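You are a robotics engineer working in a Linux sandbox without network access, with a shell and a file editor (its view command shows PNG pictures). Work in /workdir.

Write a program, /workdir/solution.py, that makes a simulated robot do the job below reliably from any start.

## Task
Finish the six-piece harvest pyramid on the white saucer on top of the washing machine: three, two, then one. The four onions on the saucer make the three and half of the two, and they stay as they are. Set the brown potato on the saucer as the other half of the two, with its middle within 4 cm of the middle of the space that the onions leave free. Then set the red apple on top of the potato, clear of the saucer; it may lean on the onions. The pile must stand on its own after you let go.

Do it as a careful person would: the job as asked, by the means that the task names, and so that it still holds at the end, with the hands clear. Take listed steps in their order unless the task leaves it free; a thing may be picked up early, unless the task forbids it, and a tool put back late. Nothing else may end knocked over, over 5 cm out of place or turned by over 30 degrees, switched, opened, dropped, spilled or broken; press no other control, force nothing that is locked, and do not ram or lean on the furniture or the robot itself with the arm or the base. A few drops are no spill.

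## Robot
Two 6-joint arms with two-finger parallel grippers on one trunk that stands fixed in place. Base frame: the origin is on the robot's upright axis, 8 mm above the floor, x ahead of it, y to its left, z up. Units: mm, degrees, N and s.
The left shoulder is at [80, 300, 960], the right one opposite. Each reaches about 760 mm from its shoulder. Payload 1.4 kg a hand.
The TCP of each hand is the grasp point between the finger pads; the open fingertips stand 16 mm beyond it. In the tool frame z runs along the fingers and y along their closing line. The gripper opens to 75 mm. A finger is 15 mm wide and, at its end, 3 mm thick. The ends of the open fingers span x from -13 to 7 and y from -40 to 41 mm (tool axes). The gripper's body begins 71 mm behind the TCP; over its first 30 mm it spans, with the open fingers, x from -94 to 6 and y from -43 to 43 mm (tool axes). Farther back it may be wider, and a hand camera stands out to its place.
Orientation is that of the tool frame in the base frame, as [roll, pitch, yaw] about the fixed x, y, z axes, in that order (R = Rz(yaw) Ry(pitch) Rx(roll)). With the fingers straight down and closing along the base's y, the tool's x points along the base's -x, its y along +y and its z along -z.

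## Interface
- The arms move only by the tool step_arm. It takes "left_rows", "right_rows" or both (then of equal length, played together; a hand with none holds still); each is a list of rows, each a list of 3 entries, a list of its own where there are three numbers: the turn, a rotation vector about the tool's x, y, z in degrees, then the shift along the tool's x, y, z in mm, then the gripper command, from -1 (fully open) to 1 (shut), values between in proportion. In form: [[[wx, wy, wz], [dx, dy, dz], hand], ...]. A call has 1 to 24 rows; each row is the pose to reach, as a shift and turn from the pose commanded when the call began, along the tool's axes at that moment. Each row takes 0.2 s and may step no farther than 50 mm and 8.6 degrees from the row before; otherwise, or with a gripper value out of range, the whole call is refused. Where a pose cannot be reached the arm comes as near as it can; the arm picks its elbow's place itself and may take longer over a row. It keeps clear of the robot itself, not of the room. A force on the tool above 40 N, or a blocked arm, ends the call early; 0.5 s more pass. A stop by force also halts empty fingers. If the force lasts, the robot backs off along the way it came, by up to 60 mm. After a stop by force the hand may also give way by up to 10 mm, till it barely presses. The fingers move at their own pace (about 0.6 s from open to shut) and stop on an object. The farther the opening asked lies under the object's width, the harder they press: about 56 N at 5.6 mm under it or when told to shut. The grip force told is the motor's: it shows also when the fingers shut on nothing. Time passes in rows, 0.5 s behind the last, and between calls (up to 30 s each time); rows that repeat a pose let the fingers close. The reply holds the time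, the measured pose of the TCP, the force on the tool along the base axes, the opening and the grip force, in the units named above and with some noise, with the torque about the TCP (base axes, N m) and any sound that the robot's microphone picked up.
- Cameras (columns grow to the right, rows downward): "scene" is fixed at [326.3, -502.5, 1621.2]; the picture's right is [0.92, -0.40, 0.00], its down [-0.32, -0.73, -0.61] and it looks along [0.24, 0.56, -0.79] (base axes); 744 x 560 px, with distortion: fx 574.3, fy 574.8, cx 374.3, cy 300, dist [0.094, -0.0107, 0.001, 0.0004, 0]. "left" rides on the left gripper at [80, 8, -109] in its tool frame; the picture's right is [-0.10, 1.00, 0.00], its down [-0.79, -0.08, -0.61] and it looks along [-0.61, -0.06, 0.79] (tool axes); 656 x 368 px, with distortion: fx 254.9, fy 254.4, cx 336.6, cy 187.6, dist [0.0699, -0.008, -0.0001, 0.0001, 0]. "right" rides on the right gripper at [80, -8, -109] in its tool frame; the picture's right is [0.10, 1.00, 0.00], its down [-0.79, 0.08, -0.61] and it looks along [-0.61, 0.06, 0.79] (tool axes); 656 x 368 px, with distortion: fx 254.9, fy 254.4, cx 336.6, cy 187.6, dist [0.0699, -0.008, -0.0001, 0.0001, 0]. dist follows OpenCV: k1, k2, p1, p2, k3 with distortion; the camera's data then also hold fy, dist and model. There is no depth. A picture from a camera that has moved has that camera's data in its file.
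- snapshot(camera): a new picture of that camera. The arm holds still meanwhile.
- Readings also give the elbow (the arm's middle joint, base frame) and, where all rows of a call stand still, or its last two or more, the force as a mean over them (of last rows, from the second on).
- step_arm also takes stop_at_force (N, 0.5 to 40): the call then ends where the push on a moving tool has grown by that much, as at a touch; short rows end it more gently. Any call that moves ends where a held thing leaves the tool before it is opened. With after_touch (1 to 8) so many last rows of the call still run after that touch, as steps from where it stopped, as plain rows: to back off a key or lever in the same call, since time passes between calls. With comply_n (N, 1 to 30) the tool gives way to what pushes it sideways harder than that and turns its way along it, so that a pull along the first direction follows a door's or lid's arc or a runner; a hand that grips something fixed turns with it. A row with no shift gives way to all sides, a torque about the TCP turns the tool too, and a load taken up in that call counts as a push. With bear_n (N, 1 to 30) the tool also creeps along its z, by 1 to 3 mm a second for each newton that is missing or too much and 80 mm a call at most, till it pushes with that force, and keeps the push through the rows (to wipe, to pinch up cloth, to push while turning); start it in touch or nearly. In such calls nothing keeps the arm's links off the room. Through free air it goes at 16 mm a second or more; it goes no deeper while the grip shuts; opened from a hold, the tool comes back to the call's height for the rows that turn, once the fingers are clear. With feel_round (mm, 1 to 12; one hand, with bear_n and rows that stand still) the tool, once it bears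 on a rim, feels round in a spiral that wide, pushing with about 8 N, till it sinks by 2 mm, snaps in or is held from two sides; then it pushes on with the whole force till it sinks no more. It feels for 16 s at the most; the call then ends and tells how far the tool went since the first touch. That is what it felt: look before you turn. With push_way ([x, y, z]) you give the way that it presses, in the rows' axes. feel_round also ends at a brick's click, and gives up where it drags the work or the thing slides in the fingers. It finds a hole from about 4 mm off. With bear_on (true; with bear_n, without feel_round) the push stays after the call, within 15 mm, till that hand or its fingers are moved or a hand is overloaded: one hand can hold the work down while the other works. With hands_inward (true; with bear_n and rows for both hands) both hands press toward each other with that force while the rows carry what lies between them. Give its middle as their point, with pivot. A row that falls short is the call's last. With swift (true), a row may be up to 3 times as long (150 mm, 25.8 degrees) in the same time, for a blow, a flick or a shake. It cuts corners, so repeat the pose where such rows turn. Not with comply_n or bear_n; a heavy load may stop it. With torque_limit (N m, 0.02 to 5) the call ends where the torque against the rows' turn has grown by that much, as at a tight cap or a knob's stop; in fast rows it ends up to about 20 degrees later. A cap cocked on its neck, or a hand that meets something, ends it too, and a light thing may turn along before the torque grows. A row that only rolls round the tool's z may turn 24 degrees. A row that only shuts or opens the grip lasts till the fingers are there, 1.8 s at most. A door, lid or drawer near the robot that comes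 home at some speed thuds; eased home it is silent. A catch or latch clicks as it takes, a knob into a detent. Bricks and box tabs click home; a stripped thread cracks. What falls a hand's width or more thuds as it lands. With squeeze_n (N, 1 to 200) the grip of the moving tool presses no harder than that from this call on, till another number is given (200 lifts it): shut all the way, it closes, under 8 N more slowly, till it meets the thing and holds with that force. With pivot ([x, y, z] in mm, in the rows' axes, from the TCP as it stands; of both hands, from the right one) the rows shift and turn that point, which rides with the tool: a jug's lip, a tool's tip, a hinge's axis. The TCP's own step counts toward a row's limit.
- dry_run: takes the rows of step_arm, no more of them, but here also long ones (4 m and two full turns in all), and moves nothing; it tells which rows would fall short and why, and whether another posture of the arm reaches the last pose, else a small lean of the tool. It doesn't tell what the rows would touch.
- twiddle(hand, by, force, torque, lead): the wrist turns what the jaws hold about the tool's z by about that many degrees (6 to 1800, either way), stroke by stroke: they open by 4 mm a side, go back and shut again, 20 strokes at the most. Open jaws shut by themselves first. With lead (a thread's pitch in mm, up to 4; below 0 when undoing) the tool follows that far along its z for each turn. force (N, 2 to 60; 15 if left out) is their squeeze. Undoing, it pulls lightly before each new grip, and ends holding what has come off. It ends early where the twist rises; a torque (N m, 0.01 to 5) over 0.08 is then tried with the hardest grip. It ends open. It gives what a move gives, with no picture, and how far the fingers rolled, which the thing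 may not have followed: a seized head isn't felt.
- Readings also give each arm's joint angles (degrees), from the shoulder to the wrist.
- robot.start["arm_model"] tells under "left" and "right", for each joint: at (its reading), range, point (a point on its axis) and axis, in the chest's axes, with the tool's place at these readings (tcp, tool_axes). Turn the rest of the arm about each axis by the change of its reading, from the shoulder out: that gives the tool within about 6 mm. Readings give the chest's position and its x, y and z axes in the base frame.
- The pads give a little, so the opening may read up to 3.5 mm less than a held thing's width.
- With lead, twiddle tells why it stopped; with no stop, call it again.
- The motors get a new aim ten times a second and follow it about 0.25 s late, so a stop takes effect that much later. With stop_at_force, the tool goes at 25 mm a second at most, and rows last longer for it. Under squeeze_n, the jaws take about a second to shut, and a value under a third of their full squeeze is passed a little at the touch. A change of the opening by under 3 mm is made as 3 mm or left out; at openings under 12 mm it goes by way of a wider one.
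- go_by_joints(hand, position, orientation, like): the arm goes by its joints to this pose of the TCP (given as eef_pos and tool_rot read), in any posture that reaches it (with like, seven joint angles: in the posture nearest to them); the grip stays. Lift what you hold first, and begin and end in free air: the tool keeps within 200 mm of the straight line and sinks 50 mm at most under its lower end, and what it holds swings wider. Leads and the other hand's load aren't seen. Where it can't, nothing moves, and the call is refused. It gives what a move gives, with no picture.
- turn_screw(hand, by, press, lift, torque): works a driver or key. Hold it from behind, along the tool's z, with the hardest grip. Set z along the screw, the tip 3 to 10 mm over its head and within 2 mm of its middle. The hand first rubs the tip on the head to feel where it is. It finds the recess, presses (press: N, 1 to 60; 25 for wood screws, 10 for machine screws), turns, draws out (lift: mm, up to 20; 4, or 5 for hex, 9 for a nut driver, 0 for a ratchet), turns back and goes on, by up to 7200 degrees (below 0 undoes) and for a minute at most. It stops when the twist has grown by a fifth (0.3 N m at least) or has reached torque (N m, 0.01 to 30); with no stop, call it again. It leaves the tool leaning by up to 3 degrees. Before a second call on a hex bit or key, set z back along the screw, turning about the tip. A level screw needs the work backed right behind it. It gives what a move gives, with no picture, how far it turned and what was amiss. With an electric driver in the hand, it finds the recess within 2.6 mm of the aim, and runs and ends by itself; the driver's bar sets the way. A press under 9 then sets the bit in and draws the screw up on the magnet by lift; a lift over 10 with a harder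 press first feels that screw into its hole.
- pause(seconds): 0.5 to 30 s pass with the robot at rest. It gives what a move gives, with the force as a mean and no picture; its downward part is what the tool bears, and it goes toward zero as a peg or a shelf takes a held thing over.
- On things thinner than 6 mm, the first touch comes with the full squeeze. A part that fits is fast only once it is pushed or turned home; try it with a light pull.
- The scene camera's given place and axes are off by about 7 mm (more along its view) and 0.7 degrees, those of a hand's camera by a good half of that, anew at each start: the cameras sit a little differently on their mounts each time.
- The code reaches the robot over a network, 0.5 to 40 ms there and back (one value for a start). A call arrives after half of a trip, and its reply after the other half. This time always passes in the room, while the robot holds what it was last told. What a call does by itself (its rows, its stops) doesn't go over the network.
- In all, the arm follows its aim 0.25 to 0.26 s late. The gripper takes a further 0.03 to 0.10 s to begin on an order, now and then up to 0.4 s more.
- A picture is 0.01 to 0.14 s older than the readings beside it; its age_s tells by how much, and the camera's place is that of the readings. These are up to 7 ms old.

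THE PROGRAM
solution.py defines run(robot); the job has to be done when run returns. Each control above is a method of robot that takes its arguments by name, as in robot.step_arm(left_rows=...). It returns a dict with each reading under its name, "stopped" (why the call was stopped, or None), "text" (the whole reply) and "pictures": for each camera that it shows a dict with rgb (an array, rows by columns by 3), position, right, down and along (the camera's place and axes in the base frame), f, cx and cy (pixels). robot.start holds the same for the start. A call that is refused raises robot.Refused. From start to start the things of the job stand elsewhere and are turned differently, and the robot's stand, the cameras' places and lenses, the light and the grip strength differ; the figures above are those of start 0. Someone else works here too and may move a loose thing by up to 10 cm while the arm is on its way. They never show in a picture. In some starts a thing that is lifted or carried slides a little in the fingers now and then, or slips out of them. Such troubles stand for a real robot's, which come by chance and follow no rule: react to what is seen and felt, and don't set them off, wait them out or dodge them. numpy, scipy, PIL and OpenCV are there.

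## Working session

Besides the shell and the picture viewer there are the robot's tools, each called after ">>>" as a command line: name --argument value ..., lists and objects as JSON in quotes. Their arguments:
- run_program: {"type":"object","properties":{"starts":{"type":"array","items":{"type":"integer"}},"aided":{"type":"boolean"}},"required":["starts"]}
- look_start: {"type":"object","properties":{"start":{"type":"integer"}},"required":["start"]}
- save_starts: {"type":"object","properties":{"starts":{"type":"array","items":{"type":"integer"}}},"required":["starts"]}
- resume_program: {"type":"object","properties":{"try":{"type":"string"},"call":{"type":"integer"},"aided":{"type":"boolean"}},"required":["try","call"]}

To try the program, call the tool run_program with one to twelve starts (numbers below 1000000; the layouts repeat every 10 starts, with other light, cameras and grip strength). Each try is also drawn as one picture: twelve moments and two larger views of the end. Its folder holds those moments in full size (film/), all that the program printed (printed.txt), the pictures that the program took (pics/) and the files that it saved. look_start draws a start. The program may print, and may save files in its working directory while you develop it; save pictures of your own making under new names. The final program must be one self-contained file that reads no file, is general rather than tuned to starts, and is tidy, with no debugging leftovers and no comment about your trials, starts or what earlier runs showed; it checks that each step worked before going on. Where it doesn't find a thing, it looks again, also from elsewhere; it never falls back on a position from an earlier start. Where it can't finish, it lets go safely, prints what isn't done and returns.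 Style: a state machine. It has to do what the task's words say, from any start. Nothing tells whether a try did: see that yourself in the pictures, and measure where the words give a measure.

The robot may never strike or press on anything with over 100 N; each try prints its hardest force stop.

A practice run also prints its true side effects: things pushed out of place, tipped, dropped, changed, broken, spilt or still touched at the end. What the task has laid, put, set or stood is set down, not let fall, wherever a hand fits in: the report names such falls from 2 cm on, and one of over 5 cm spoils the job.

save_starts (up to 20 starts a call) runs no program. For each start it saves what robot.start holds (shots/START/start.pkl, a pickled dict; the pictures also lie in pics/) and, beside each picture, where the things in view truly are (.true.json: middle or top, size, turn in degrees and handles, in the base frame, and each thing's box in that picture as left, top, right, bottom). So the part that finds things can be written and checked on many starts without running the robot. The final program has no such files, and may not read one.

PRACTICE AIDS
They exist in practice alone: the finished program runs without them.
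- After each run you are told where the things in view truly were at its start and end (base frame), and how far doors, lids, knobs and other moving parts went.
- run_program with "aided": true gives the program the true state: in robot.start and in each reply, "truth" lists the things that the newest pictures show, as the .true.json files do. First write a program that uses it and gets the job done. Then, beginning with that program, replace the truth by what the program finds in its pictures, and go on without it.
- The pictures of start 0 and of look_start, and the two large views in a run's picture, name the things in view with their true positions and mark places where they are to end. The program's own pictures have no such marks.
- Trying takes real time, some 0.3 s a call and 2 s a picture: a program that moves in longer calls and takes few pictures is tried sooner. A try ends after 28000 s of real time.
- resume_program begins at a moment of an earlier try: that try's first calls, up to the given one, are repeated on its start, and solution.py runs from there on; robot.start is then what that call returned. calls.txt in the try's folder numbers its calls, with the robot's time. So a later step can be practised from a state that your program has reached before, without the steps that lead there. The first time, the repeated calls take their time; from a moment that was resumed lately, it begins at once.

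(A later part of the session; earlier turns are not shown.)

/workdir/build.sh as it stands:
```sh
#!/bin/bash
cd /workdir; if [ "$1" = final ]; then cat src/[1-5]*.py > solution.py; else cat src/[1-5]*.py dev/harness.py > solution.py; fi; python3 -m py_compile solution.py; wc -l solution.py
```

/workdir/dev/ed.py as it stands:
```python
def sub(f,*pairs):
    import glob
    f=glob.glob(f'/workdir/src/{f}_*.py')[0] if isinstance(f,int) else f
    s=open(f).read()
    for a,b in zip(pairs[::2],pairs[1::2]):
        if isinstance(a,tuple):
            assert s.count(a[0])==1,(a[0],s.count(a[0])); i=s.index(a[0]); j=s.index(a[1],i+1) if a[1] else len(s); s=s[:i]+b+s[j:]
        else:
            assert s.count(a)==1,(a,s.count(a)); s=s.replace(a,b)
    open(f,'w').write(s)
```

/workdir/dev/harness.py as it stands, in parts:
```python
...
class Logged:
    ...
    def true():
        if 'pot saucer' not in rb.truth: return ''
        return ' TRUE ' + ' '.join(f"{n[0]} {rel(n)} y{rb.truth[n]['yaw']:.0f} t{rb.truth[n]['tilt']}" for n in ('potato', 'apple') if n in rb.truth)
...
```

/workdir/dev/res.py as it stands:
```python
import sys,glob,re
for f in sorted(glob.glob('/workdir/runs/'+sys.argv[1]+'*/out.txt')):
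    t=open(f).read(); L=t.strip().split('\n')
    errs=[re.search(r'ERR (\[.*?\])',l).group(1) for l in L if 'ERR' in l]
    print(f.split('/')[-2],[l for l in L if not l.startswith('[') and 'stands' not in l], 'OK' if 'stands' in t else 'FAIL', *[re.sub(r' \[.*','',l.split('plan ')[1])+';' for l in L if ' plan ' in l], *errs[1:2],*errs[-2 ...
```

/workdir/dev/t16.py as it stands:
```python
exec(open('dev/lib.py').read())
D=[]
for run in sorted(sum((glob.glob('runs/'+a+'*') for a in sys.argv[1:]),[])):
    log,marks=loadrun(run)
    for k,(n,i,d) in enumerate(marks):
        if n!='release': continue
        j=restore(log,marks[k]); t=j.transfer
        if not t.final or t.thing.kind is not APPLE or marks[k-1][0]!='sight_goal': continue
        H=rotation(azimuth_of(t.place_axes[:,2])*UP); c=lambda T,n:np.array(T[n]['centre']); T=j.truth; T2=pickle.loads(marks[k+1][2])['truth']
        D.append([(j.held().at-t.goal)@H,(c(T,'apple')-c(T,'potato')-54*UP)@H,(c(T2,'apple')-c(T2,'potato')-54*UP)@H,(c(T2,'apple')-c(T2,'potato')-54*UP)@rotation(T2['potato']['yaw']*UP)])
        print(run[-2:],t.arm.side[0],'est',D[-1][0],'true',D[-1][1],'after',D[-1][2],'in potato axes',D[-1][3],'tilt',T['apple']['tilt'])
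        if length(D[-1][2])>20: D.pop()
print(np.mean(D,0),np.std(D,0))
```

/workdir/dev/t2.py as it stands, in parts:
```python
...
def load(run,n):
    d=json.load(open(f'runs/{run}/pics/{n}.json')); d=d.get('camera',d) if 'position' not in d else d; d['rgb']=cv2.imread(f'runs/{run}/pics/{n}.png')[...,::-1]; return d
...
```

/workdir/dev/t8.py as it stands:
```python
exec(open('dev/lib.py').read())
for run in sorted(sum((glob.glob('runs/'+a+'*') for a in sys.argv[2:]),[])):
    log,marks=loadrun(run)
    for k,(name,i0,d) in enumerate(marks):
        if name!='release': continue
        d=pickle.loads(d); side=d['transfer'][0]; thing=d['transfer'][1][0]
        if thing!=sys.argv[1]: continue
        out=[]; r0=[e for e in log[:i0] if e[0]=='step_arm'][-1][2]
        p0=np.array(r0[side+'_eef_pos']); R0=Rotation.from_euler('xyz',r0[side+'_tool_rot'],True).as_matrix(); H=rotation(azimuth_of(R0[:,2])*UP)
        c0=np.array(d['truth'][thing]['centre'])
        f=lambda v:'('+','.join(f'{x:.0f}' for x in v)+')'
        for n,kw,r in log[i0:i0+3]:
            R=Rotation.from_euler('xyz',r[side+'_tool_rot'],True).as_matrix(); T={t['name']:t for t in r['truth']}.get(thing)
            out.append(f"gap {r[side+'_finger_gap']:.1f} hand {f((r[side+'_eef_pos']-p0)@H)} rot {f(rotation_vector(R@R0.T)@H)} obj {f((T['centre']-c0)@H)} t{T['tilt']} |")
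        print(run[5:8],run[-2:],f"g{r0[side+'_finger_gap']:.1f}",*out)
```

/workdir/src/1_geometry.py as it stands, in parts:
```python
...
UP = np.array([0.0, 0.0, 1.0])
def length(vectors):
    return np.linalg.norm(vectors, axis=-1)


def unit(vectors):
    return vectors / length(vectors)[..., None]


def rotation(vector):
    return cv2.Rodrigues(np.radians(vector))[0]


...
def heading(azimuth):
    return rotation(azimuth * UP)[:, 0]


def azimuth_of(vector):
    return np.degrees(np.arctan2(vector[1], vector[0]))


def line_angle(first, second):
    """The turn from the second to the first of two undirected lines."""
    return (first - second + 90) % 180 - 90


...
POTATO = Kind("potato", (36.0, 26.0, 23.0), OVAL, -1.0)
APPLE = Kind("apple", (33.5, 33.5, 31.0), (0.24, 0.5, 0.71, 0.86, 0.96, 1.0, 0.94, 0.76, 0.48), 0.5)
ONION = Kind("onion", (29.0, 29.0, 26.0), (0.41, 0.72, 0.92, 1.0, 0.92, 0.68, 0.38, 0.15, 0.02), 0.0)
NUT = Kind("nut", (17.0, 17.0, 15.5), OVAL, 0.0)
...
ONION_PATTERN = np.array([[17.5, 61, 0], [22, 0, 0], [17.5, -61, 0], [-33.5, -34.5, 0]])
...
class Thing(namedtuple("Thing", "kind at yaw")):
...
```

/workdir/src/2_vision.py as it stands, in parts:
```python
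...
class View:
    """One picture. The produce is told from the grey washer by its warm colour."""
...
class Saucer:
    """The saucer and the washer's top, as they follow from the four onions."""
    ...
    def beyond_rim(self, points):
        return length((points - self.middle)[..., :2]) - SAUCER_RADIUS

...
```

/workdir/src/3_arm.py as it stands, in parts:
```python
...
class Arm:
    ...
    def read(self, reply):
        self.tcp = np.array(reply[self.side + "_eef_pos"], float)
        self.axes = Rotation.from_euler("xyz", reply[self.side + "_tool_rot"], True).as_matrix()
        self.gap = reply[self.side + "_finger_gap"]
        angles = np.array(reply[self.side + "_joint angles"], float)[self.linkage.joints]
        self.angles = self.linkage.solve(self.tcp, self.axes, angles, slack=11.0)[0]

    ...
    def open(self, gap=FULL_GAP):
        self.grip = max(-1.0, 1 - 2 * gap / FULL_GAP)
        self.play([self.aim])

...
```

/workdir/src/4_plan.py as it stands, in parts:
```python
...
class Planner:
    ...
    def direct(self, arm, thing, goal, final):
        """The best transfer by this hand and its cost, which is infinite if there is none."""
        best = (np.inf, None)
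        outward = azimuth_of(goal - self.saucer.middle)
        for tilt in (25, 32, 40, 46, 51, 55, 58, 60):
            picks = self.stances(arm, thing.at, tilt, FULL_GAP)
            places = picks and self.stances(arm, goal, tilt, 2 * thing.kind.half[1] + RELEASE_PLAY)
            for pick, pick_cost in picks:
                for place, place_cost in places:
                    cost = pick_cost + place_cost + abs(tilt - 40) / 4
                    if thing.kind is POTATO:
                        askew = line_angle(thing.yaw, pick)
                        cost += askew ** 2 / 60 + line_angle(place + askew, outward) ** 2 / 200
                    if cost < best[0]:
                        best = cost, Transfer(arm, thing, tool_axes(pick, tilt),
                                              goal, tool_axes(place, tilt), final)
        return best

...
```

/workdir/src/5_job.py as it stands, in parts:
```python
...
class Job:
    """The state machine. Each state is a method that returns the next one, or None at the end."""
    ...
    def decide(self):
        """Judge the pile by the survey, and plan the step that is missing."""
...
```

>>> run_program --starts '[52,64,70,71,72,73,75,76,77,78,79]' --aided true

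```text
start 52: the program ran to its end; ended at 96 s after 87 calls; force stops 0; side effects: none; picture: runs/018_start52/film.png
truly, at the start (base frame, mm): potato middle [654.0, 238.0, 876.0], turned -75.0 degrees; pot saucer middle [615.0, -2.0, 867.0], turned 6.0 degrees; apple middle [694.0, -234.0, 884.0], turned 1.0 degrees; onion middle [584.0, -40.0, 908.0], turned 6.0 degrees; onion middle [626.0, 60.0, 908.0], turned 6.0 degrees; onion middle [639.0, -61.0, 908.0], turned 6.0 degrees; walnut middle [726.0, 176.0, 869.0], turned 6.0 degrees; onion middle [636.0, 0.0, 908.0], turned 6.0 degrees
truly, at the end (base frame, mm): potato middle [564.0, 32.0, 904.0], turned -42.0 degrees; pot saucer middle [615.0, -2.0, 867.0], turned 6.0 degrees; apple middle [563.0, 33.0, 958.0], turned 29.0 degrees; onion middle [584.0, -40.0, 908.0], turned 6.0 degrees; onion middle [639.0, -61.0, 908.0], turned 6.0 degrees; onion middle [626.0, 60.0, 908.0], turned 6.0 degrees; onion middle [636.0, 0.0, 908.0], turned 6.0 degrees
truly, parts that move: washing machine programme dial turns from 0 (shut) to 240 (open) degrees: -0 at the start, -0 to -0 on the way, -0 at the end; washer water tap turns from 0 (shut) to 90 (open) degrees: 90 at the start, 90 to 90 on the way, 90 at the end

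start 64: the program ran to its end; ended at 137 s after 116 calls; force stops 0; side effects: none; picture: runs/018_start64/film.png
truly, at the start (base frame, mm): potato middle [631.0, 272.0, 867.0], turned 45.0 degrees; pot saucer middle [660.0, 74.0, 858.0], turned 6.0 degrees; apple middle [751.0, -129.0, 875.0], turned 103.0 degrees; washing machine power button middle [457.0, -209.0, 797.0], slid to -0.0 (shut 0.0, open 3.0); detergent drawer middle [471.0, 240.0, 762.0], slid to 0.0 (shut 0.0, open 140.0); washing machine start button middle [457.0, -209.0, 751.0], slid to -0.0 (shut 0.0, open 3.0); washing machine programme dial middle [418.0, 44.0, 772.0], turned to -0.0 degrees (shut 0.0, open 240.0); onion middle [672.0, 137.0, 899.0], turned 6.0 degrees; onion middle [630.0, 37.0, 899.0], turned 6.0 degrees; onion middle [682.0, 77.0, 899.0], turned 6.0 degrees; walnut middle [772.0, 252.0, 860.0], turned 6.0 degrees; onion middle [685.0, 16.0, 899.0], turned 6.0 degrees
truly, at the end (base frame, mm): potato middle [605.0, 110.0, 895.0], turned -11.0 degrees; pot saucer middle [660.0, 74.0, 858.0], turned 6.0 degrees; apple middle [606.0, 109.0, 949.0], turned 130.0 degrees; washing machine power button middle [457.0, -209.0, 797.0], slid to -0.0 (shut 0.0, open 3.0); detergent drawer middle [471.0, 240.0, 762.0], slid to 0.0 (shut 0.0, open 140.0); washing machine start button middle [457.0, -209.0, 751.0], slid to -0.0 (shut 0.0, open 3.0); washing machine programme dial middle [418.0, 44.0, 772.0], turned to -0.0 degrees (shut 0.0, open 240.0); onion middle [672.0, 137.0, 899.0], turned 6.0 degrees; onion middle [630.0, 37.0, 899.0], turned 6.0 degrees; onion middle [682.0, 77.0, 899.0], turned 6.0 degrees
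truly, parts that move: washing machine power button slides from 0 (shut) to 3 (open) mm: -0 at the start, -0 to -0 on the way, -0 at the end; detergent drawer slides from 0 (shut) to 140 (open) mm: 0 at the start, 0 to 0 on the way, 0 at the end; washing machine start button slides from 0 (shut) to 3 (open) mm: -0 at the start, -0 to -0 on the way, -0 at the end; washing machine programme dial turns from 0 (shut) to 240 (open) degrees: -0 at the start, -0 to -0 on the way, -0 at the end

start 70: the program ran to its end; ended at 99 s after 84 calls; force stops 0; side effects: none; picture: runs/018_start70/film.png
truly, at the start (base frame, mm): potato middle [518.0, 221.0, 876.0], turned -22.0 degrees; pot saucer middle [688.0, 53.0, 867.0], turned 1.0 degrees; apple middle [758.0, -180.0, 884.0], turned 121.0 degrees; washing machine power button middle [367.0, -215.0, 806.0], slid to -0.0 (shut 0.0, open 3.0); detergent drawer middle [418.0, 231.0, 770.0], slid to 0.0 (shut 0.0, open 140.0); washing machine start button middle [367.0, -215.0, 760.0], slid to -0.0 (shut 0.0, open 3.0); washing machine programme dial middle [349.0, 39.0, 781.0], turned to -0.0 degrees (shut 0.0, open 240.0); onion middle [704.0, 114.0, 908.0], turned 1.0 degrees; onion middle [655.0, 18.0, 908.0], turned 1.0 degrees; onion middle [710.0, 54.0, 908.0], turned 1.0 degrees; walnut middle [814.0, 221.0, 868.0], turned 1.0 degrees; onion middle [707.0, -8.0, 908.0], turned 1.0 degrees
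truly, at the end (base frame, mm): potato middle [634.0, 89.0, 904.0], turned -39.0 degrees; pot saucer middle [688.0, 53.0, 867.0], turned 1.0 degrees; apple middle [631.0, 85.0, 958.0], turned 146.0 degrees; washing machine power button middle [367.0, -215.0, 806.0], slid to -0.0 (shut 0.0, open 3.0); detergent drawer middle [418.0, 231.0, 770.0], slid to 0.0 (shut 0.0, open 140.0); washing machine start button middle [367.0, -215.0, 760.0], slid to -0.0 (shut 0.0, open 3.0); onion middle [704.0, 114.0, 908.0], turned 1.0 degrees; onion middle [655.0, 18.0, 908.0], turned 1.0 degrees
truly, parts that move: washing machine power button slides from 0 (shut) to 3 (open) mm: -0 at the start, -0 to -0 on the way, -0 at the end; detergent drawer slides from 0 (shut) to 140 (open) mm: 0 at the start, 0 to 0 on the way, 0 at the end; washing machine start button slides from 0 (shut) to 3 (open) mm: -0 at the start, -0 to -0 on the way, -0 at the end; washing machine programme dial turns from 0 (shut) to 240 (open) degrees: -0 at the start, -0 to -0 on the way, -0 at the end

start 71: the program ran to its end; ended at 132 s after 114 calls; force stops 0; side effects: none; picture: runs/018_start71/film.png
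truly, at the start (base frame, mm): potato middle [586.0, 294.0, 882.0], turned -26.0 degrees; pot saucer middle [729.0, 70.0, 873.0], turned 5.0 degrees; apple middle [667.0, -155.0, 890.0], turned -34.0 degrees; detergent drawer middle [492.0, 236.0, 777.0], slid to 0.0 (shut 0.0, open 140.0); washing machine start button middle [468.0, -213.0, 766.0], slid to -0.0 (shut 0.0, open 3.0); washing machine programme dial middle [435.0, 41.0, 787.0], turned to -0.0 degrees (shut 0.0, open 240.0); onion middle [742.0, 133.0, 914.0], turned 5.0 degrees; onion middle [698.0, 34.0, 914.0], turned 5.0 degrees; onion middle [751.0, 72.0, 914.0], turned 5.0 degrees; walnut middle [845.0, 246.0, 874.0], turned 5.0 degrees
truly, at the end (base frame, mm): potato middle [676.0, 101.0, 910.0], turned -42.0 degrees; pot saucer middle [729.0, 70.0, 873.0], turned 5.0 degrees; apple middle [678.0, 102.0, 964.0], turned -4.0 degrees; washing machine power button middle [468.0, -213.0, 812.0], slid to -0.0 (shut 0.0, open 3.0); detergent drawer middle [492.0, 236.0, 777.0], slid to 0.0 (shut 0.0, open 140.0); washing machine start button middle [468.0, -213.0, 766.0], slid to -0.0 (shut 0.0, open 3.0); washing machine programme dial middle [435.0, 41.0, 787.0], turned to -0.0 degrees (shut 0.0, open 240.0)
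truly, parts that move: detergent drawer slides from 0 (shut) to 140 (open) mm: 0 at the start, 0 to 0 on the way, 0 at the end; washing machine start button slides from 0 (shut) to 3 (open) mm: -0 at the start, -0 to -0 on the way, -0 at the end; washing machine programme dial turns from 0 (shut) to 240 (open) degrees: -0 at the start, -0 to -0 on the way, -0 at the end; washing machine power button slides from 0 (shut) to 3 (open) mm: -0 at the start, -0 to -0 on the way, -0 at the end

start 72: the program ran to its end; ended at 103 s after 95 calls; force stops 0; side effects: none; picture: runs/018_start72/film.png
truly, at the start (base frame, mm): potato middle [654.0, 238.0, 866.0], turned -75.0 degrees; pot saucer middle [615.0, -2.0, 857.0], turned 6.0 degrees; apple middle [694.0, -234.0, 874.0], turned 1.0 degrees; onion middle [584.0, -40.0, 898.0], turned 6.0 degrees; onion middle [626.0, 60.0, 898.0], turned 6.0 degrees; onion middle [639.0, -61.0, 898.0], turned 6.0 degrees; walnut middle [726.0, 176.0, 858.0], turned 6.0 degrees; onion middle [636.0, 0.0, 898.0], turned 6.0 degrees
truly, at the end (base frame, mm): potato middle [564.0, 34.0, 894.0], turned -40.0 degrees; pot saucer middle [615.0, -2.0, 857.0], turned 6.0 degrees; apple middle [563.0, 34.0, 948.0], turned 24.0 degrees; onion middle [584.0, -40.0, 898.0], turned 6.0 degrees; onion middle [639.0, -61.0, 898.0], turned 6.0 degrees; onion middle [626.0, 60.0, 898.0], turned 6.0 degrees; onion middle [636.0, 0.0, 898.0], turned 6.0 degrees
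truly, parts that move: washing machine programme dial turns from 0 (shut) to 240 (open) degrees: -0 at the start, -0 to -0 on the way, -0 at the end; detergent drawer slides from 0 (shut) to 140 (open) mm: 0 at the start, 0 to 0 on the way, 0 at the end; washer water tap turns from 0 (shut) to 90 (open) degrees: 90 at the start, 90 to 90 on the way, 90 at the end

start 73: the program ran to its end; ended at 94 s after 94 calls; force stops 0; side effects: none; picture: runs/018_start73/film.png
truly, at the start (base frame, mm): potato middle [513.0, 184.0, 878.0], turned -48.0 degrees; pot saucer middle [527.0, 32.0, 869.0], turned 3.0 degrees; apple middle [542.0, -165.0, 886.0], turned 4.0 degrees; washing machine power button middle [401.0, -236.0, 808.0], slid to -0.0 (shut 0.0, open 3.0); washing machine start button middle [401.0, -236.0, 762.0], slid to -0.0 (shut 0.0, open 3.0); detergent drawer middle [438.0, 212.0, 772.0], slid to 0.0 (shut 0.0, open 140.0); onion middle [542.0, 94.0, 910.0], turned 3.0 degrees; walnut middle [648.0, 204.0, 870.0], turned 3.0 degrees; washing machine programme dial middle [375.0, 18.0, 783.0], turned to -0.0 degrees (shut 0.0, open 240.0); onion middle [549.0, 33.0, 910.0], turned 3.0 degrees; onion middle [549.0, -28.0, 910.0], turned 3.0 degrees; onion middle [495.0, -4.0, 910.0], turned 3.0 degrees
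truly, at the end (base frame, mm): potato middle [476.0, 67.0, 906.0], turned -32.0 degrees; pot saucer middle [528.0, 32.0, 869.0], turned 3.0 degrees; apple middle [478.0, 66.0, 960.0], turned 30.0 degrees; washing machine power button middle [401.0, -236.0, 808.0], slid to -0.0 (shut 0.0, open 3.0); onion middle [542.0, 94.0, 910.0], turned 3.0 degrees; washing machine start button middle [401.0, -236.0, 762.0], slid to -0.0 (shut 0.0, open 3.0); detergent drawer middle [438.0, 212.0, 772.0], slid to 0.0 (shut 0.0, open 140.0); onion middle [495.0, -4.0, 910.0], turned 3.0 degrees; onion middle [549.0, -28.0, 910.0], turned 3.0 degrees; onion middle [550.0, 33.0, 910.0], turned 3.0 degrees; walnut middle [648.0, 204.0, 870.0], turned 3.0 degrees; washing machine programme dial middle [375.0, 18.0, 783.0], turned to -0.0 degrees (shut 0.0, open 240.0)
truly, parts that move: washing machine power button slides from 0 (shut) to 3 (open) mm: -0 at the start, -0 to -0 on the way, -0 at the end; washing machine start button slides from 0 (shut) to 3 (open) mm: -0 at the start, -0 to -0 on the way, -0 at the end; detergent drawer slides from 0 (shut) to 140 (open) mm: 0 at the start, 0 to 0 on the way, 0 at the end; washing machine programme dial turns from 0 (shut) to 240 (open) degrees: -0 at the start, -0 to -0 on the way, -0 at the end

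start 75: the program ran to its end; ended at 97 s after 89 calls; force stops 0; side effects: none; picture: runs/018_start75/film.png
truly, at the start (base frame, mm): potato middle [651.0, 202.0, 866.0], turned 179.0 degrees; pot saucer middle [655.0, -25.0, 857.0], turned 2.0 degrees; apple middle [631.0, -276.0, 874.0], turned 29.0 degrees; washing machine power button middle [421.0, -291.0, 796.0], slid to -0.0 (shut 0.0, open 3.0); washing machine start button middle [421.0, -291.0, 750.0], slid to -0.0 (shut 0.0, open 3.0); detergent drawer middle [471.0, 155.0, 761.0], slid to 0.0 (shut 0.0, open 140.0); washing machine programme dial middle [402.0, -37.0, 771.0], turned to -0.0 degrees (shut 0.0, open 240.0); onion middle [622.0, -60.0, 898.0], turned 2.0 degrees; onion middle [674.0, -85.0, 898.0], turned 2.0 degrees; onion middle [671.0, 36.0, 898.0], turned 2.0 degrees; onion middle [677.0, -24.0, 898.0], turned 2.0 degrees; walnut middle [780.0, 143.0, 859.0], turned 2.0 degrees
truly, at the end (base frame, mm): potato middle [603.0, 14.0, 894.0], turned 161.0 degrees; pot saucer middle [655.0, -25.0, 857.0], turned 2.0 degrees; apple middle [604.0, 16.0, 948.0], turned 55.0 degrees; washing machine power button middle [421.0, -291.0, 796.0], slid to -0.0 (shut 0.0, open 3.0); washing machine start button middle [421.0, -291.0, 750.0], slid to -0.0 (shut 0.0, open 3.0); detergent drawer middle [471.0, 155.0, 761.0], slid to 0.0 (shut 0.0, open 140.0); onion middle [622.0, -60.0, 898.0], turned 2.0 degrees; washing machine programme dial middle [402.0, -37.0, 771.0], turned to -0.0 degrees (shut 0.0, open 240.0); onion middle [674.0, -85.0, 898.0], turned 2.0 degrees
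truly, parts that move: washing machine power button slides from 0 (shut) to 3 (open) mm: -0 at the start, -0 to -0 on the way, -0 at the end; washing machine start button slides from 0 (shut) to 3 (open) mm: -0 at the start, -0 to -0 on the way, -0 at the end; detergent drawer slides from 0 (shut) to 140 (open) mm: 0 at the start, 0 to 0 on the way, 0 at the end; washing machine programme dial turns from 0 (shut) to 240 (open) degrees: -0 at the start, -0 to -0 on the way, -0 at the end

start 76: the program ran to its end; ended at 91 s after 89 calls; force stops 0; side effects: none; picture: runs/018_start76/film.png
truly, at the start (base frame, mm): potato middle [585.0, 197.0, 864.0], turned 12.0 degrees; pot saucer middle [522.0, -33.0, 854.0], turned -5.0 degrees; apple middle [417.0, -284.0, 872.0], turned 127.0 degrees; washing machine power button middle [358.0, -279.0, 794.0], slid to -0.0 (shut 0.0, open 3.0); washing machine start button middle [358.0, -279.0, 748.0], slid to -0.0 (shut 0.0, open 3.0); detergent drawer middle [461.0, 158.0, 758.0], slid to 0.0 (shut 0.0, open 140.0); onion middle [484.0, -64.0, 895.0], turned -5.0 degrees; onion middle [534.0, -96.0, 895.0], turned -5.0 degrees; washing machine programme dial middle [370.0, -24.0, 769.0], turned to -0.0 degrees (shut 0.0, open 240.0); onion middle [545.0, 26.0, 895.0], turned -5.0 degrees; walnut middle [666.0, 119.0, 856.0], turned -5.0 degrees; onion middle [543.0, -35.0, 895.0], turned -5.0 degrees
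truly, at the end (base frame, mm): potato middle [477.0, 10.0, 891.0], turned -36.0 degrees; pot saucer middle [522.0, -33.0, 854.0], turned -5.0 degrees; apple middle [477.0, 9.0, 945.0], turned 161.0 degrees; washing machine power button middle [358.0, -279.0, 794.0], slid to -0.0 (shut 0.0, open 3.0); onion middle [485.0, -64.0, 895.0], turned -5.0 degrees; onion middle [534.0, -96.0, 895.0], turned -5.0 degrees; washing machine start button middle [358.0, -279.0, 748.0], slid to -0.0 (shut 0.0, open 3.0); onion middle [544.0, -35.0, 895.0], turned -5.0 degrees; onion middle [545.0, 26.0, 895.0], turned -5.0 degrees; detergent drawer middle [461.0, 158.0, 758.0], slid to 0.0 (shut 0.0, open 140.0); walnut middle [666.0, 119.0, 856.0], turned -5.0 degrees
truly, parts that move: washing machine power button slides from 0 (shut) to 3 (open) mm: -0 at the start, -0 to -0 on the way, -0 at the end; washing machine start button slides from 0 (shut) to 3 (open) mm: -0 at the start, -0 to -0 on the way, -0 at the end; detergent drawer slides from 0 (shut) to 140 (open) mm: 0 at the start, 0 to 0 on the way, 0 at the end; washing machine programme dial turns from 0 (shut) to 240 (open) degrees: -0 at the start, -0 to -0 on the way, -0 at the end

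start 77: the program ran to its end; ended at 93 s after 87 calls; force stops 0; side effects: none; picture: runs/018_start77/film.png
truly, at the start (base frame, mm): potato middle [641.0, 107.0, 880.0], turned -118.0 degrees; pot saucer middle [546.0, -164.0, 871.0], turned -6.0 degrees; apple middle [642.0, -326.0, 888.0], turned 163.0 degrees; washing machine power button middle [348.0, -305.0, 810.0], slid to -0.0 (shut 0.0, open 3.0); washing machine start button middle [348.0, -305.0, 764.0], slid to -0.0 (shut 0.0, open 3.0); onion middle [508.0, -195.0, 912.0], turned -6.0 degrees; onion middle [557.0, -227.0, 912.0], turned -6.0 degrees; detergent drawer middle [455.0, 131.0, 775.0], slid to 0.0 (shut 0.0, open 140.0); onion middle [568.0, -167.0, 912.0], turned -6.0 degrees; onion middle [570.0, -106.0, 912.0], turned -6.0 degrees; washing machine programme dial middle [363.0, -50.0, 785.0], turned to -0.0 degrees (shut 0.0, open 240.0); walnut middle [692.0, -13.0, 872.0], turned -6.0 degrees
truly, at the end (base frame, mm): potato middle [506.0, -122.0, 908.0], turned -83.0 degrees; pot saucer middle [546.0, -164.0, 871.0], turned -6.0 degrees; apple middle [505.0, -122.0, 962.0], turned -174.0 degrees; onion middle [508.0, -195.0, 912.0], turned -6.0 degrees; washing machine power button middle [348.0, -305.0, 810.0], slid to -0.0 (shut 0.0, open 3.0); onion middle [557.0, -227.0, 912.0], turned -6.0 degrees; onion middle [568.0, -167.0, 912.0], turned -6.0 degrees; washing machine start button middle [348.0, -305.0, 764.0], slid to -0.0 (shut 0.0, open 3.0); onion middle [570.0, -106.0, 912.0], turned -6.0 degrees; detergent drawer middle [455.0, 131.0, 775.0], slid to 0.0 (shut 0.0, open 140.0); washing machine programme dial middle [363.0, -50.0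, 785.0], turned to -0.0 degrees (shut 0.0, open 240.0)
truly, parts that move: washing machine power button slides from 0 (shut) to 3 (open) mm: -0 at the start, -0 to -0 on the way, -0 at the end; washing machine start button slides from 0 (shut) to 3 (open) mm: -0 at the start, -0 to -0 on the way, -0 at the end; detergent drawer slides from 0 (shut) to 140 (open) mm: 0 at the start, 0 to 0 on the way, 0 at the end; washing machine programme dial turns from 0 (shut) to 240 (open) degrees: -0 at the start, -0 to -0 on the way, -0 at the end

start 78: the program ran to its end; ended at 140 s after 123 calls; force stops 0; side effects: none; picture: runs/018_start78/film.png
truly, at the start (base frame, mm): potato middle [756.0, 345.0, 866.0], turned -10.0 degrees; pot saucer middle [736.0, 99.0, 857.0], turned 6.0 degrees; apple middle [729.0, -133.0, 874.0], turned 106.0 degrees; washing machine power button middle [424.0, -198.0, 796.0], slid to -0.0 (shut 0.0, open 3.0); detergent drawer middle [436.0, 251.0, 761.0], slid to 0.0 (shut 0.0, open 140.0); washing machine start button middle [424.0, -198.0, 750.0], slid to -0.0 (shut 0.0, open 3.0); washing machine programme dial middle [384.0, 55.0, 771.0], turned to -0.0 degrees (shut 0.0, open 240.0); onion middle [748.0, 162.0, 898.0], turned 6.0 degrees; onion middle [706.0, 62.0, 898.0], turned 6.0 degrees; onion middle [758.0, 102.0, 898.0], turned 6.0 degrees; onion middle [761.0, 41.0, 898.0], turned 6.0 degrees
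truly, at the end (base frame, mm): potato middle [687.0, 135.0, 894.0], turned -37.0 degrees; pot saucer middle [736.0, 99.0, 857.0], turned 6.0 degrees; apple middle [687.0, 135.0, 948.0], turned 137.0 degrees; washing machine power button middle [424.0, -198.0, 796.0], slid to -0.0 (shut 0.0, open 3.0); detergent drawer middle [436.0, 251.0, 761.0], slid to 0.0 (shut 0.0, open 140.0); washing machine start button middle [424.0, -198.0, 750.0], slid to -0.0 (shut 0.0, open 3.0); washing machine programme dial middle [384.0, 55.0, 771.0], turned to -0.0 degrees (shut 0.0, open 240.0)
truly, parts that move: washing machine power button slides from 0 (shut) to 3 (open) mm: -0 at the start, -0 to -0 on the way, -0 at the end; detergent drawer slides from 0 (shut) to 140 (open) mm: 0 at the start, 0 to 0 on the way, 0 at the end; washing machine start button slides from 0 (shut) to 3 (open) mm: -0 at the start, -0 to -0 on the way, -0 at the end; washing machine programme dial turns from 0 (shut) to 240 (open) degrees: -0 at the start, -0 to -0 on the way, -0 at the end; washer water tap turns from 0 (shut) to 90 (open) degrees: 90 at the start, 90 to 90 on the way, 90 at the end

start 79: the program ran to its end; ended at 92 s after 82 calls; force stops 0; side effects: none; picture: runs/018_start79/film.png
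truly, at the start (base frame, mm): potato middle [453.0, 215.0, 878.0], turned -114.0 degrees; pot saucer middle [550.0, 43.0, 868.0], turned 1.0 degrees; apple middle [495.0, -128.0, 886.0], turned 157.0 degrees; washing machine power button middle [376.0, -307.0, 808.0], slid to -0.0 (shut 0.0, open 3.0); washing machine start button middle [376.0, -307.0, 762.0], slid to -0.0 (shut 0.0, open 3.0); detergent drawer middle [428.0, 139.0, 772.0], slid to 0.0 (shut 0.0, open 140.0); onion middle [567.0, 104.0, 909.0], turned 1.0 degrees; washing machine programme dial middle [359.0, -52.0, 782.0], turned to -0.0 degrees (shut 0.0, open 240.0); walnut middle [676.0, 211.0, 870.0], turned 1.0 degrees; onion middle [572.0, 44.0, 909.0], turned 1.0 degrees; onion middle [517.0, 8.0, 909.0], turned 1.0 degrees; onion middle [570.0, -17.0, 909.0], turned 1.0 degrees
truly, at the end (base frame, mm): potato middle [498.0, 74.0, 905.0], turned 169.0 degrees; pot saucer middle [550.0, 43.0, 868.0], turned 1.0 degrees; apple middle [498.0, 74.0, 959.0], turned 176.0 degrees; washing machine power button middle [376.0, -307.0, 808.0], slid to -0.0 (shut 0.0, open 3.0); onion middle [567.0, 104.0, 909.0], turned 1.0 degrees; washing machine start button middle [376.0, -307.0, 762.0], slid to -0.0 (shut 0.0, open 3.0); detergent drawer middle [428.0, 139.0, 772.0], slid to 0.0 (shut 0.0, open 140.0); onion middle [517.0, 8.0, 909.0], turned 1.0 degrees; onion middle [572.0, 44.0, 909.0], turned 1.0 degrees; onion middle [569.0, -17.0, 909.0], turned 1.0 degrees; walnut middle [676.0, 211.0, 870.0], turned 1.0 degrees
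truly, parts that move: washing machine power button slides from 0 (shut) to 3 (open) mm: -0 at the start, -0 to -0 on the way, -0 at the end; washing machine start button slides from 0 (shut) to 3 (open) mm: -0 at the start, -0 to -0 on the way, -0 at the end; detergent drawer slides from 0 (shut) to 140 (open) mm: 0 at the start, 0 to 0 on the way, 0 at the end; washing machine programme dial turns from 0 (shut) to 240 (open) degrees: -0 at the start, -0 to -0 on the way, -0 at the end
```

```bash
cd /workdir && cp -r src src_018; python3 dev/res.py 018; python3 dev/t16.py 018; python3 dev/t10.py 018;  python3 dev/t8.py potato 018 | sed 's/ rot ([^)]*)//g; s/-0/0/g' | cut -d'|' -f1,2; python3 dev/t8.py apple 018 | sed 's/ rot ([^)]*)//g; s/-0/0/g' | cut -d'|' -f1,2; grep -h approach runs/018*/out.txt | grep -o "drift \[[^]]*\]" | tr '\n' ' '
```

```text
018_start52 [] OK left potato tilt 55 az -54 -> -21; right apple tilt 51 az 5 -> 33; [-0.1 -3.9  4.3] [ 2.9  2.1 -2.6]
018_start64 [] OK left potato tilt 40 az 32 -> -23; right apple tilt 60 az 12 -> 26; left apple tilt 46 az -38 -> -23; [ 2.8 -4.5 -0. ] [ 2.9  1.7 -2.8]
018_start70 [] OK left potato tilt 46 az -12 -> -29; right apple tilt 60 az 10 -> 34; [ 3.7  0.1 -3.3] [ 2.3  5.1 -1.3]
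018_start71 [] OK left potato tilt 55 az -10 -> -26; right apple tilt 51 az 14 -> 31; left apple tilt 60 az -30 -> -18; [ 2.1 -1.1 -1.9] [ 1.5 -0.8 -2.8]
018_start72 [] OK left potato tilt 55 az -55 -> -21; right apple tilt 51 az 7 -> 34; [ 0.1 -3.9  3.2] [ 5.5  4.2 -3.2]
018_start73 [] OK left potato tilt 40 az -39 -> -22; right apple tilt 40 az 14 -> 40; [ 2.9 -2.4  2. ] [ 3.7  0.8 -1.3]
018_start75 [] OK left potato tilt 46 az -8 -> -27; right apple tilt 55 az 4 -> 32; [ 3.7 -2.7 -1.1] [ 3.3  0.1 -2.5]
018_start76 [] OK left potato tilt 40 az 13 -> -35; right apple tilt 40 az 4 -> 38; [ 1.5 -2.5 -2.6] [ 4.4  3.5 -2.8]
018_start77 [] OK left potato tilt 55 az -67 -> -36; right apple tilt 40 az -3 -> 22; [-1.5  1.  -2.2] [ 2.   0.3 -0.6]
018_start78 [] OK left potato tilt 55 az 4 -> -23; right apple tilt 60 az 15 -> 32; left apple tilt 60 az -29 -> -15; [-0.9 -4.4  1.7] [ 3.9  1.2 -2.1]
018_start79 [] OK left potato tilt 40 az 51 -> -27; right apple tilt 46 az 21 -> 40; [2.4 0.6 1. ] [ 1.1  1.9 -2.4]
52 r est [ 1.4  2.1 -2. ] true [-0.8  0.5  1. ] after [-0.3  1.4  0. ] in potato axes [-1.4  0.1  0. ] tilt 1
64 l est [ 2.2  1.5 -1.6] true [ 1.3 -0.5  1. ] after [ 1.3 -0.5  0. ] in potato axes [ 1.2 -0.8  0. ] tilt 2
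70 r est [-0.5  0.2 -0.8] true [-5.3 -2.5  0. ] after [-4.7 -1.6  0. ] in potato axes [ 0.2 -5.   0. ] tilt 1
71 l est [ 2.7  0.5 -1.9] true [1.6 1.6 0. ] after [1.6 1.6 0. ] in potato axes [0.8 2.1 0. ] tilt 0
72 r est [ 0.2 -0.6 -2.9] true [-2.8 -0.5  0. ] after [-0.8  0.6  0. ] in potato axes [-0.8 -0.6  0. ] tilt 2
73 r est [ 0.8 -1.3 -1.7] true [-2.8 -0.2  0. ] after [ 0.9 -2.1  0. ] in potato axes [2.2 0.2 0. ] tilt 1
75 r est [ 0.6  1.5 -2.5] true [0.2 2.2 0. ] after [1.9 1.2 0. ] in potato axes [-0.3 -2.2  0. ] tilt 1
76 r est [ 4.2 -1.  -1.4] true [-1.4 -0.2  1. ] after [-0.6 -0.8  0. ] in potato axes [ 0.6 -0.8  0. ] tilt 1
77 r est [ 0.5  0.9 -0.3] true [-0.9  0.4  0. ] after [-0.9  0.4  0. ] in potato axes [-0.1 -1.   0. ] tilt 0
78 l est [ 3.2  1.7 -2. ] true [0. 0. 0.] after [0. 0. 0.] in potato axes [0. 0. 0.] tilt 0
79 r est [-0.4  1.1 -1.6] true [0. 0. 1.] after [0. 0. 0.] in potato axes [0. 0. 0.] tilt 1
[[ 1.3  0.6 -1.7]
 [-1.   0.1  0.4]
 [-0.2  0.   0. ]
 [ 0.2 -0.7  0. ]] [[1.5 1.1 0.7]
 [1.9 1.1 0.5]
 [1.7 1.1 0. ]
 [0.9 1.7 0. ]]
018 52 clear at 68 [ 7.4 12.4] load [ 0.2 -1.4  4.3] ['-', '-', '-', '-', '-']
018 64 clear at 68 [10.3 13.5] load [ 2.  -0.4  5.5] ['-', '-', '-', '-', '-']
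018 70 clear at 68 [10.6 12.4] load [ 3.6 -0.1  6.6] ['-', '-', '-', '-', '-']
018 71 clear at 68 [6.8 6.8] load [3.8 0.4 2.6] ['o59/0', 'o59/0', 'o59/0', 'o59/0', '-']
018 72 clear at 68 [ 9.3 14. ] load [ 2.  -1.4  6.6] ['-', '-', '-', '-', '-']
018 73 clear at 68 [13.8 12.1] load [-3.   0.3  5.8] ['-', '-', '-', '-', '-']
018 75 clear at 68 [10.5 11.6] load [1.  0.8 4.7] ['-', '-', '-', '-', '-']
018 76 clear at 68 [ 8.  12.8] load [ 0.5 -0.9  7.2] ['o1/0', 'o1/0', 'o1/0', 'o1/0', 'o1/0']
018 77 clear at 68 [3.9 9.3] load [ 1.2 -1.1  5.5] ['-', '-', '-', '-', '-']
018 78 clear at 68 [ 8.4 12.9] load [-2.9 -0.1  4.3] ['-', '-', '-', '-', '-']
018 79 clear at 68 [10.6  5.7] load [1.2 1.6 3.5] ['-', 'o1/0', 'o1/0', 'o1/0', 'o1/0']
018 52 g50.9 gap 64.1 hand (0,0,0) obj (1,-2,-1) t0 | gap 64.1 hand (-51,-2,35) obj (1,-2,-1) t0 
018 64 g50.2 gap 63.2 hand (0,0,0) obj (0,0,0) t0 | gap 63.2 hand (-38,0,51) obj (0,0,0) t0 
018 70 g50.9 gap 63.8 hand (0,0,0) obj (0,0,0) t0 | gap 63.8 hand (-44,0,43) obj (0,0,0) t0 
018 71 g50.1 gap 63.0 hand (0,0,-1) obj (0,-1,0) t0 | gap 63.0 hand (-51,0,37) obj (0,-1,0) t0 
018 72 g50.4 gap 63.4 hand (0,0,0) obj (1,-1,-1) t0 | gap 63.4 hand (-50,2,35) obj (1,-1,-1) t0 
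018 73 g50.9 gap 64.1 hand (0,0,0) obj (0,0,0) t0 | gap 64.1 hand (-38,3,50) obj (0,0,0) t0 
018 75 g51.2 gap 64.3 hand (0,1,0) obj (0,0,0) t0 | gap 64.3 hand (-44,1,46) obj (0,0,0) t0 
018 76 g51.9 gap 64.8 hand (0,0,0) obj (0,0,-1) t0 | gap 64.8 hand (-40,0,52) obj (0,0,-1) t0 
018 77 g62.1 gap 75.0 hand (0,1,0) obj (0,0,-1) t0 | gap 75.0 hand (-50,1,37) obj (0,0,-1) t0 
018 78 g51.2 gap 64.4 hand (0,0,0) obj (1,0,0) t0 | gap 64.4 hand (-50,-2,38) obj (1,0,0) t0 
018 79 g49.9 gap 62.9 hand (0,0,0) obj (0,-1,-1) t0 | gap 62.9 hand (-38,0,51) obj (0,-1,-1) t0 
018 52 g66.7 gap 74.9 hand (0,0,0) obj (0,0,-1) t0 | gap 74.9 hand (-48,0,38) obj (0,0,-1) t0 
018 64 g66.7 gap 74.5 hand (0,0,0) obj (0,0,-1) t0 | gap 74.5 hand (-50,-1,35) obj (0,0,-1) t0 
018 64 g62.6 gap 74.5 hand (0,0,0) obj (0,0,-1) t0 | gap 74.5 hand (-44,0,47) obj (0,0,-1) t0 
018 70 g63.1 gap 74.9 hand (0,0,0) obj (1,1,0) t0 | gap 74.9 hand (-50,1,22) obj (1,1,0) t0 
018 71 g66.9 gap 74.9 hand (0,0,0) obj (0,0,0) t0 | gap 74.9 hand (-44,-1,46) obj (0,0,0) t0 
018 71 g65.1 gap 75.0 hand (0,0,0) obj (0,0,0) t0 | gap 75.0 hand (-53,-1,34) obj (0,0,0) t0 
018 72 g66.0 gap 75.0 hand (0,0,0) obj (3,2,0) t0 | gap 75.0 hand (-48,0,43) obj (3,2,0) t0 
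018 73 g65.3 gap 74.9 hand (0,0,2) obj (3,-3,0) t0 | gap 74.9 hand (-39,2,40) obj (3,-3,0) t0 
018 75 g62.0 gap 75.0 hand (0,0,0) obj (3,-1,0) t0 | gap 75.0 hand (-50,1,40) obj (3,-1,0) t0 
018 76 g65.2 gap 75.0 hand (0,0,0) obj (1,-1,-1) t0 | gap 75.0 hand (-40,0,50) obj (1,-1,-1) t0 
018 77 g64.2 gap 75.0 hand (0,0,0) obj (0,0,0) t0 | gap 75.0 hand (-38,0,52) obj (0,0,0) t0 
018 78 g67.0 gap 74.9 hand (0,0,0) obj (1,-1,0) t0 | gap 74.9 hand (-52,-2,33) obj (1,-1,0) t0 
018 78 g63.7 gap 74.6 hand (0,0,0) obj (0,0,0) t0 | gap 74.6 hand (-53,0,35) obj (0,0,0) t0 
018 79 g66.7 gap 74.7 hand (0,0,0) obj (0,0,-1) t0 | gap 74.7 hand (-44,0,46) obj (0,0,-1) t0 
drift [-3.6 -1.9  4.7] drift [ 3.  -6.1 -9.4] drift [ -5.5 -46.8   3.2] drift [ -9.9 -24.8  23. ] drift [  8.9 -27.2   2.4] drift [ -7.4 -11.9 -10.8] drift [-11.5  -5.   -3.4] drift [  5.   -6.2 -10.5] drift [9.5 6.4 1.6] drift [14.1  4.1 -8.8] drift [-15.  -10.8  25. ] drift [-10.5   8.8   9.9] drift [  4.3 -12.5   7. ] drift [ 4.3 -9.3  0.1] drift [-13.   14.2   2.7] drift [-3.5 21.9 -6.5] drift [-10.8   3.9  11.8] drift [-6.2 10.3 13.5] drift [ -4.   -4.1 -17.2] drift [-5.6 -1.2 -7.8] drift [-10.2   1.6   4.6] drift [-9.2  5.1 -7.8] drift [-4.3 10.4  8.1] drift [ 4.9 -7.9 -5.6] drift [10.6 -3.9 -3.5] 
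```

```bash
cd /workdir && cat dev/t3.py; ls shots | head -30 | tr '\n' ' '; python3 -c "
import json;d=json.load(open('/workdir/shots/0/pics/000_scene.true.json'));print([(t['name'],t.get('centre'),t.get('size'),t.get('yaw')) for t in (d if isinstance(d,list) else d['things'])])"
```

```text
import pickle,json,time,sys,glob
exec(''.join(open(f).read() for f in sorted(glob.glob('src/[1-5]*.py'))))
np.set_printoptions(precision=1,suppress=True,linewidth=200)
class R: pass
for s in range(10):
    r=R(); r.start=pickle.load(open(f'shots/{s}/start.pkl','rb')); T={t['name']:t for t in json.load(open(f'shots/{s}/pics/000_scene.true.json'))['things']}
    j=Job(r); v=View(r.start['pictures']['scene'],.8); S=T['pot saucer']
    j.saucer=Saucer([Thing(ONION,S['centre']+rotation(S['yaw']*UP)@p+[0,0,40],0) for p in ONION_PATTERN]); j.views=[v]
    j.things={k:Thing(k,np.array(T[n]['centre']),T[n]['yaw']) for k,n in ((APPLE,'apple'),(POTATO,'potato'),(NUT,'walnut')) if n in T}
    for i in range(3):
        t0=time.time(); n=j.decide(); t=j.transfer
        if n is None or t is None: break
        pl=j.planner(t.thing.kind); o=[]
        for m,ax,g in ((t.thing.at,t.pick_axes,75),(t.goal,t.place_axes,2*t.thing.kind.half[1]+10)):
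            p=grip_point(m,ax); q=t.arm.linkage.solve(p,ax,t.arm.linkage.home)[0]; o.append('az %.0f sw %.0f q3 %.0f room %.0f'%(azimuth_of(ax[:,2]),azimuth_of(ax[:,2])-t.arm.bearing(m),q[2],pl.hand_room(p,ax,g)))
        print(s,t.arm.side,t.thing.kind.name,'tilt %.0f'%np.degrees(np.arccos(-t.pick_axes[2,2])),'askew %.0f'%line_angle(t.thing.yaw,azimuth_of(t.pick_axes[:,2])) if i==0 else '',*o,'' if t.final else t.goal,'%.1fs'%(time.time()-t0))
        j.things[t.thing.kind]=t.thing._replace(at=t.goal)
        if t.final and i: break
print(j.arms[0].linkage.low,j.arms[0].linkage.high)
for p,i,t in LOOKOUTS: print(j.arms[0].linkage.solve(np.array(p,float),tool_axes(-i,t),j.arms[0].angles))
print(j.arms[0].linkage.solve(j.arms[0].at+130*UP,tool_axes(-20,10),j.arms[0].angles))
0 1 10 11 12 13 14 15 16 17 18 19 2 3 4 5 6 7 8 9 [('potato', [518.0, 221.0, 865.0], [73.0, 52.0, 46.0], -22.0), ('pot saucer', [688.0, 53.0, 856.0], [184.0, 184.0, 28.0], 1.0), ('apple', [758.0, -180.0, 873.0], [68.0, 68.0, 62.0], 121.0), ('washing machine power button', [367.0, -215.0, 795.0], None, None), ('detergent drawer', [418.0, 231.0, 759.0], None, None), ('washing machine start button', [367.0, -215.0, 749.0], None, None), ('washing machine programme dial', [349.0, 39.0, 770.0], None, None), ('onion', [704.0, 114.0, 897.0], [60.0, 60.0, 54.0], 1.0), ('onion', [655.0, 18.0, 897.0], [60.0, 60.0, 54.0], 1.0), ('onion', [710.0, 54.0, 897.0], [60.0, 60.0, 54.0], 1.0), ('walnut', [814.0, 221.0, 857.0], [36.0, 32.0, 31.0], 1.0), ('onion', [707.0, -8.0, 897.0], [60.0, 60.0, 54.0], 1.0)]
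```

```bash
cd /workdir && python3 - <<'E'
exec(open('dev/ed.py').read())
sub(4,"cost += askew ** 2 / 60 + line_angle(place + askew, outward) ** 2 / 200","cost += askew ** 2 / 60 + (askew / 25) ** 4\n                        cost += line_angle(place + askew, outward) ** 2 / 200")
E
cat > dev/t17.py <<'E'
exec(open('dev/lib.py').read())
from multiprocessing import Pool
class R: pass
FRONT={2:((440,-270),(452,180))}
def one(s):
    rng=np.random.default_rng(s); out=[]
    r=R(); r.start=pickle.load(open(f'shots/{s}/start.pkl','rb')); T={t['name']:t for t in json.load(open(f'shots/{s}/pics/000_scene.true.json'))['things']}
    j=Job(r); v=View(r.start['pictures']['scene'],.8); S=T['pot saucer']
    j.saucer=Saucer([Thing(ONION,S['centre']+rotation(S['yaw']*UP)@p+[0,0,40],0) for p in ONION_PATTERN]); j.views=[v]
    try: b,d=[np.array(T[n]['centre'][:2]) for n in('washing machine start button','detergent drawer')]
    except KeyError: b,d=map(np.array,FRONT[2])
    u=unit(d-b); w=np.array([u[1],-u[0]])
    base={k:Thing(k,np.array(T[n]['centre']),T[n]['yaw']) for k,n in ((APPLE,'apple'),(POTATO,'potato'),(NUT,'walnut')) if n in T}
    for kind in [POTATO]*8+[APPLE]*8:
        while 1:
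            sh=heading(rng.uniform(0,360))*rng.uniform(30,100); p=base[kind].at+sh
            if -20<(p[:2]-b)@u<500 and 40<(p[:2]-b)@w<500 and j.saucer.beyond_rim(p)>45 and all(length(p-t.at)>65 for k,t in base.items() if k is not kind): break
        j.things=dict(base); j.things[kind]=Thing(kind,p,base[kind].yaw+rng.uniform(-20,20))
        if kind is APPLE: j.things[POTATO]=Thing(POTATO,j.saucer.potato_place,-30)
        steps=[]; t0=time.time()
        for i in range(4):
            j.setback=lambda *a:None; n=j.decide(); t=j.transfer
            if t is None: steps.append('FAIL'); break
            steps.append(t.arm.side[0]+'%.0f'%np.degrees(np.arccos(-t.pick_axes[2,2]))+('/%.0f'%line_angle(t.thing.yaw,azimuth_of(t.pick_axes[:,2])) if kind is POTATO else ''))
            j.things[kind]=Thing(kind,t.goal,t.thing.yaw+azimuth_of(t.place_axes[:,2])-azimuth_of(t.pick_axes[:,2]))
            if t.final: break
        else: steps.append('FAIL')
        out.append('>'.join(steps)+(f" {kind.name} at {p[:2].round()} rel {(p-j.saucer.middle)[:2].round()} rim {j.saucer.beyond_rim(p):.0f} nut {length(p-base[NUT].at) if NUT in base else 0:.0f} reach {min(length(p-a.linkage.points[0]) for a in j.arms):.0f};" if steps[-1]=='FAIL' else ''))
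    return out
for s,o in enumerate(Pool(2).map(one,range(10))): print(s,*o)
E
time OMP_NUM_THREADS=1 python3 dev/t17.py
```

```text
0 l46/-9 l46/2 l46/-2 l46/-6 l46/-0 l46/-4 l46/1 l46/-0 FAIL apple at [ 857. -182.] rel [ 169. -235.] rim 197 nut 405 reach 807; r58>l51 FAIL apple at [ 811. -120.] rel [ 123. -173.] rim 120 nut 341 reach 774; r60>l51 FAIL apple at [ 808. -202.] rel [ 120. -255.] rim 190 nut 424 reach 756; r60>l51 r55>l51 r60>l51
1 l55/-2 l55/-6 l55/-5 l55/-3 l55/-1 l55/-0 l55/-5 l55/-6 r60>l60 r46>l60 r46>l60 r51>l60 r60>l60 l60 r46>l60 r60>l60
2 l46/-20 l55/-21 l46/-15 l40/-17 l55/-15 l55/-36 l55/-30 l40/-14 r51 r60 r60 r55 FAIL apple at [ 782. -229.] rel [ 167. -227.] rim 189 nut 409 reach 726; FAIL apple at [ 786. -199.] rel [ 171. -197.] rim 169 nut 380 reach 734; r51 r51
3 l40/-9 l40/-1 l40/-11 l40/-2 l40/-8 l40/-7 l51/2 l40/-8 r40 r40 r40 r40 r40 r40 r40 r40
4 l51/45 l40/10 l51/35 l46/30 l40/11 l40/10 l40/11 l40/12 r60 FAIL apple at [767. -52.] rel [ 107. -126.] rim 74 nut 305 reach 751; FAIL apple at [774. -71.] rel [ 114. -145.] rim 92 nut 323 reach 751; FAIL apple at [773. -89.] rel [ 113. -163.] rim 106 nut 341 reach 745; FAIL apple at [ 793. -167.] rel [ 133. -241.] rim 183 nut 420 reach 747; FAIL apple at [ 842. -104.] rel [ 182. -178.] rim 163 nut 364 reach 807; FAIL apple at [ 772. -174.] rel [ 112. -248.] rim 180 nut 426 reach 725; r60
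5 l55/16 l55/4 l46/-2 l55/3 l51/2 l46/2 l51/14 l55/14 r55 r55 r55 r55 r55 r60 r55 r55
6 l40/5 l40/8 l40/1 l40/12 l40/-2 l40/8 l40/-0 l40/16 r40 r40 r40 r40 r40 r40 r40 r40
7 l55/-24 l55/-46 r55/24 r55/17 l55/75 l55/34 l55/17 l51/-24 r40 r40 r40 r60 r40 r40 r40 r40
8 FAIL potato at [779. 290.] rel [ 43. 191.] rim 104 nut 0 reach 721; l55/-5 l55/-11 l55/-12 l55/-17 FAIL potato at [776. 249.] rel [ 40. 150.] rim 63 nut 0 reach 719; FAIL potato at [787. 291.] rel [ 51. 192.] rim 106 nut 0 reach 729; FAIL potato at [790. 272.] rel [ 54. 173.] rim 90 nut 0 reach 732; r46>l60 r60>l60 r60>l60 FAIL apple at [ 782. -104.] rel [  46. -203.] rim 116 nut 0 reach 749; r55>l60 r60>l60 r60>l60 FAIL apple at [762. -43.] rel [  26. -142.] rim 52 nut 0 reach 749;
9 l40/-30 l32/8 l40/-30 l32/11 l40/-24 l40/-22 l40/16 l40/-24 r46 r46 r46 r46 r46 l46 l40 r46
real	2m50.886s
user	4m40.384s
sys	0m0.196s
```

```bash
cd /workdir && ./build.sh && awk 'length>100{print FILENAME": "FNR": "length}' src/*.py
```

```text
1056 solution.py
src/1_geometry.py: 69: 101
src/4_plan.py: 96: 104
src/4_plan.py: 99: 104
src/5_job.py: 210: 101
```

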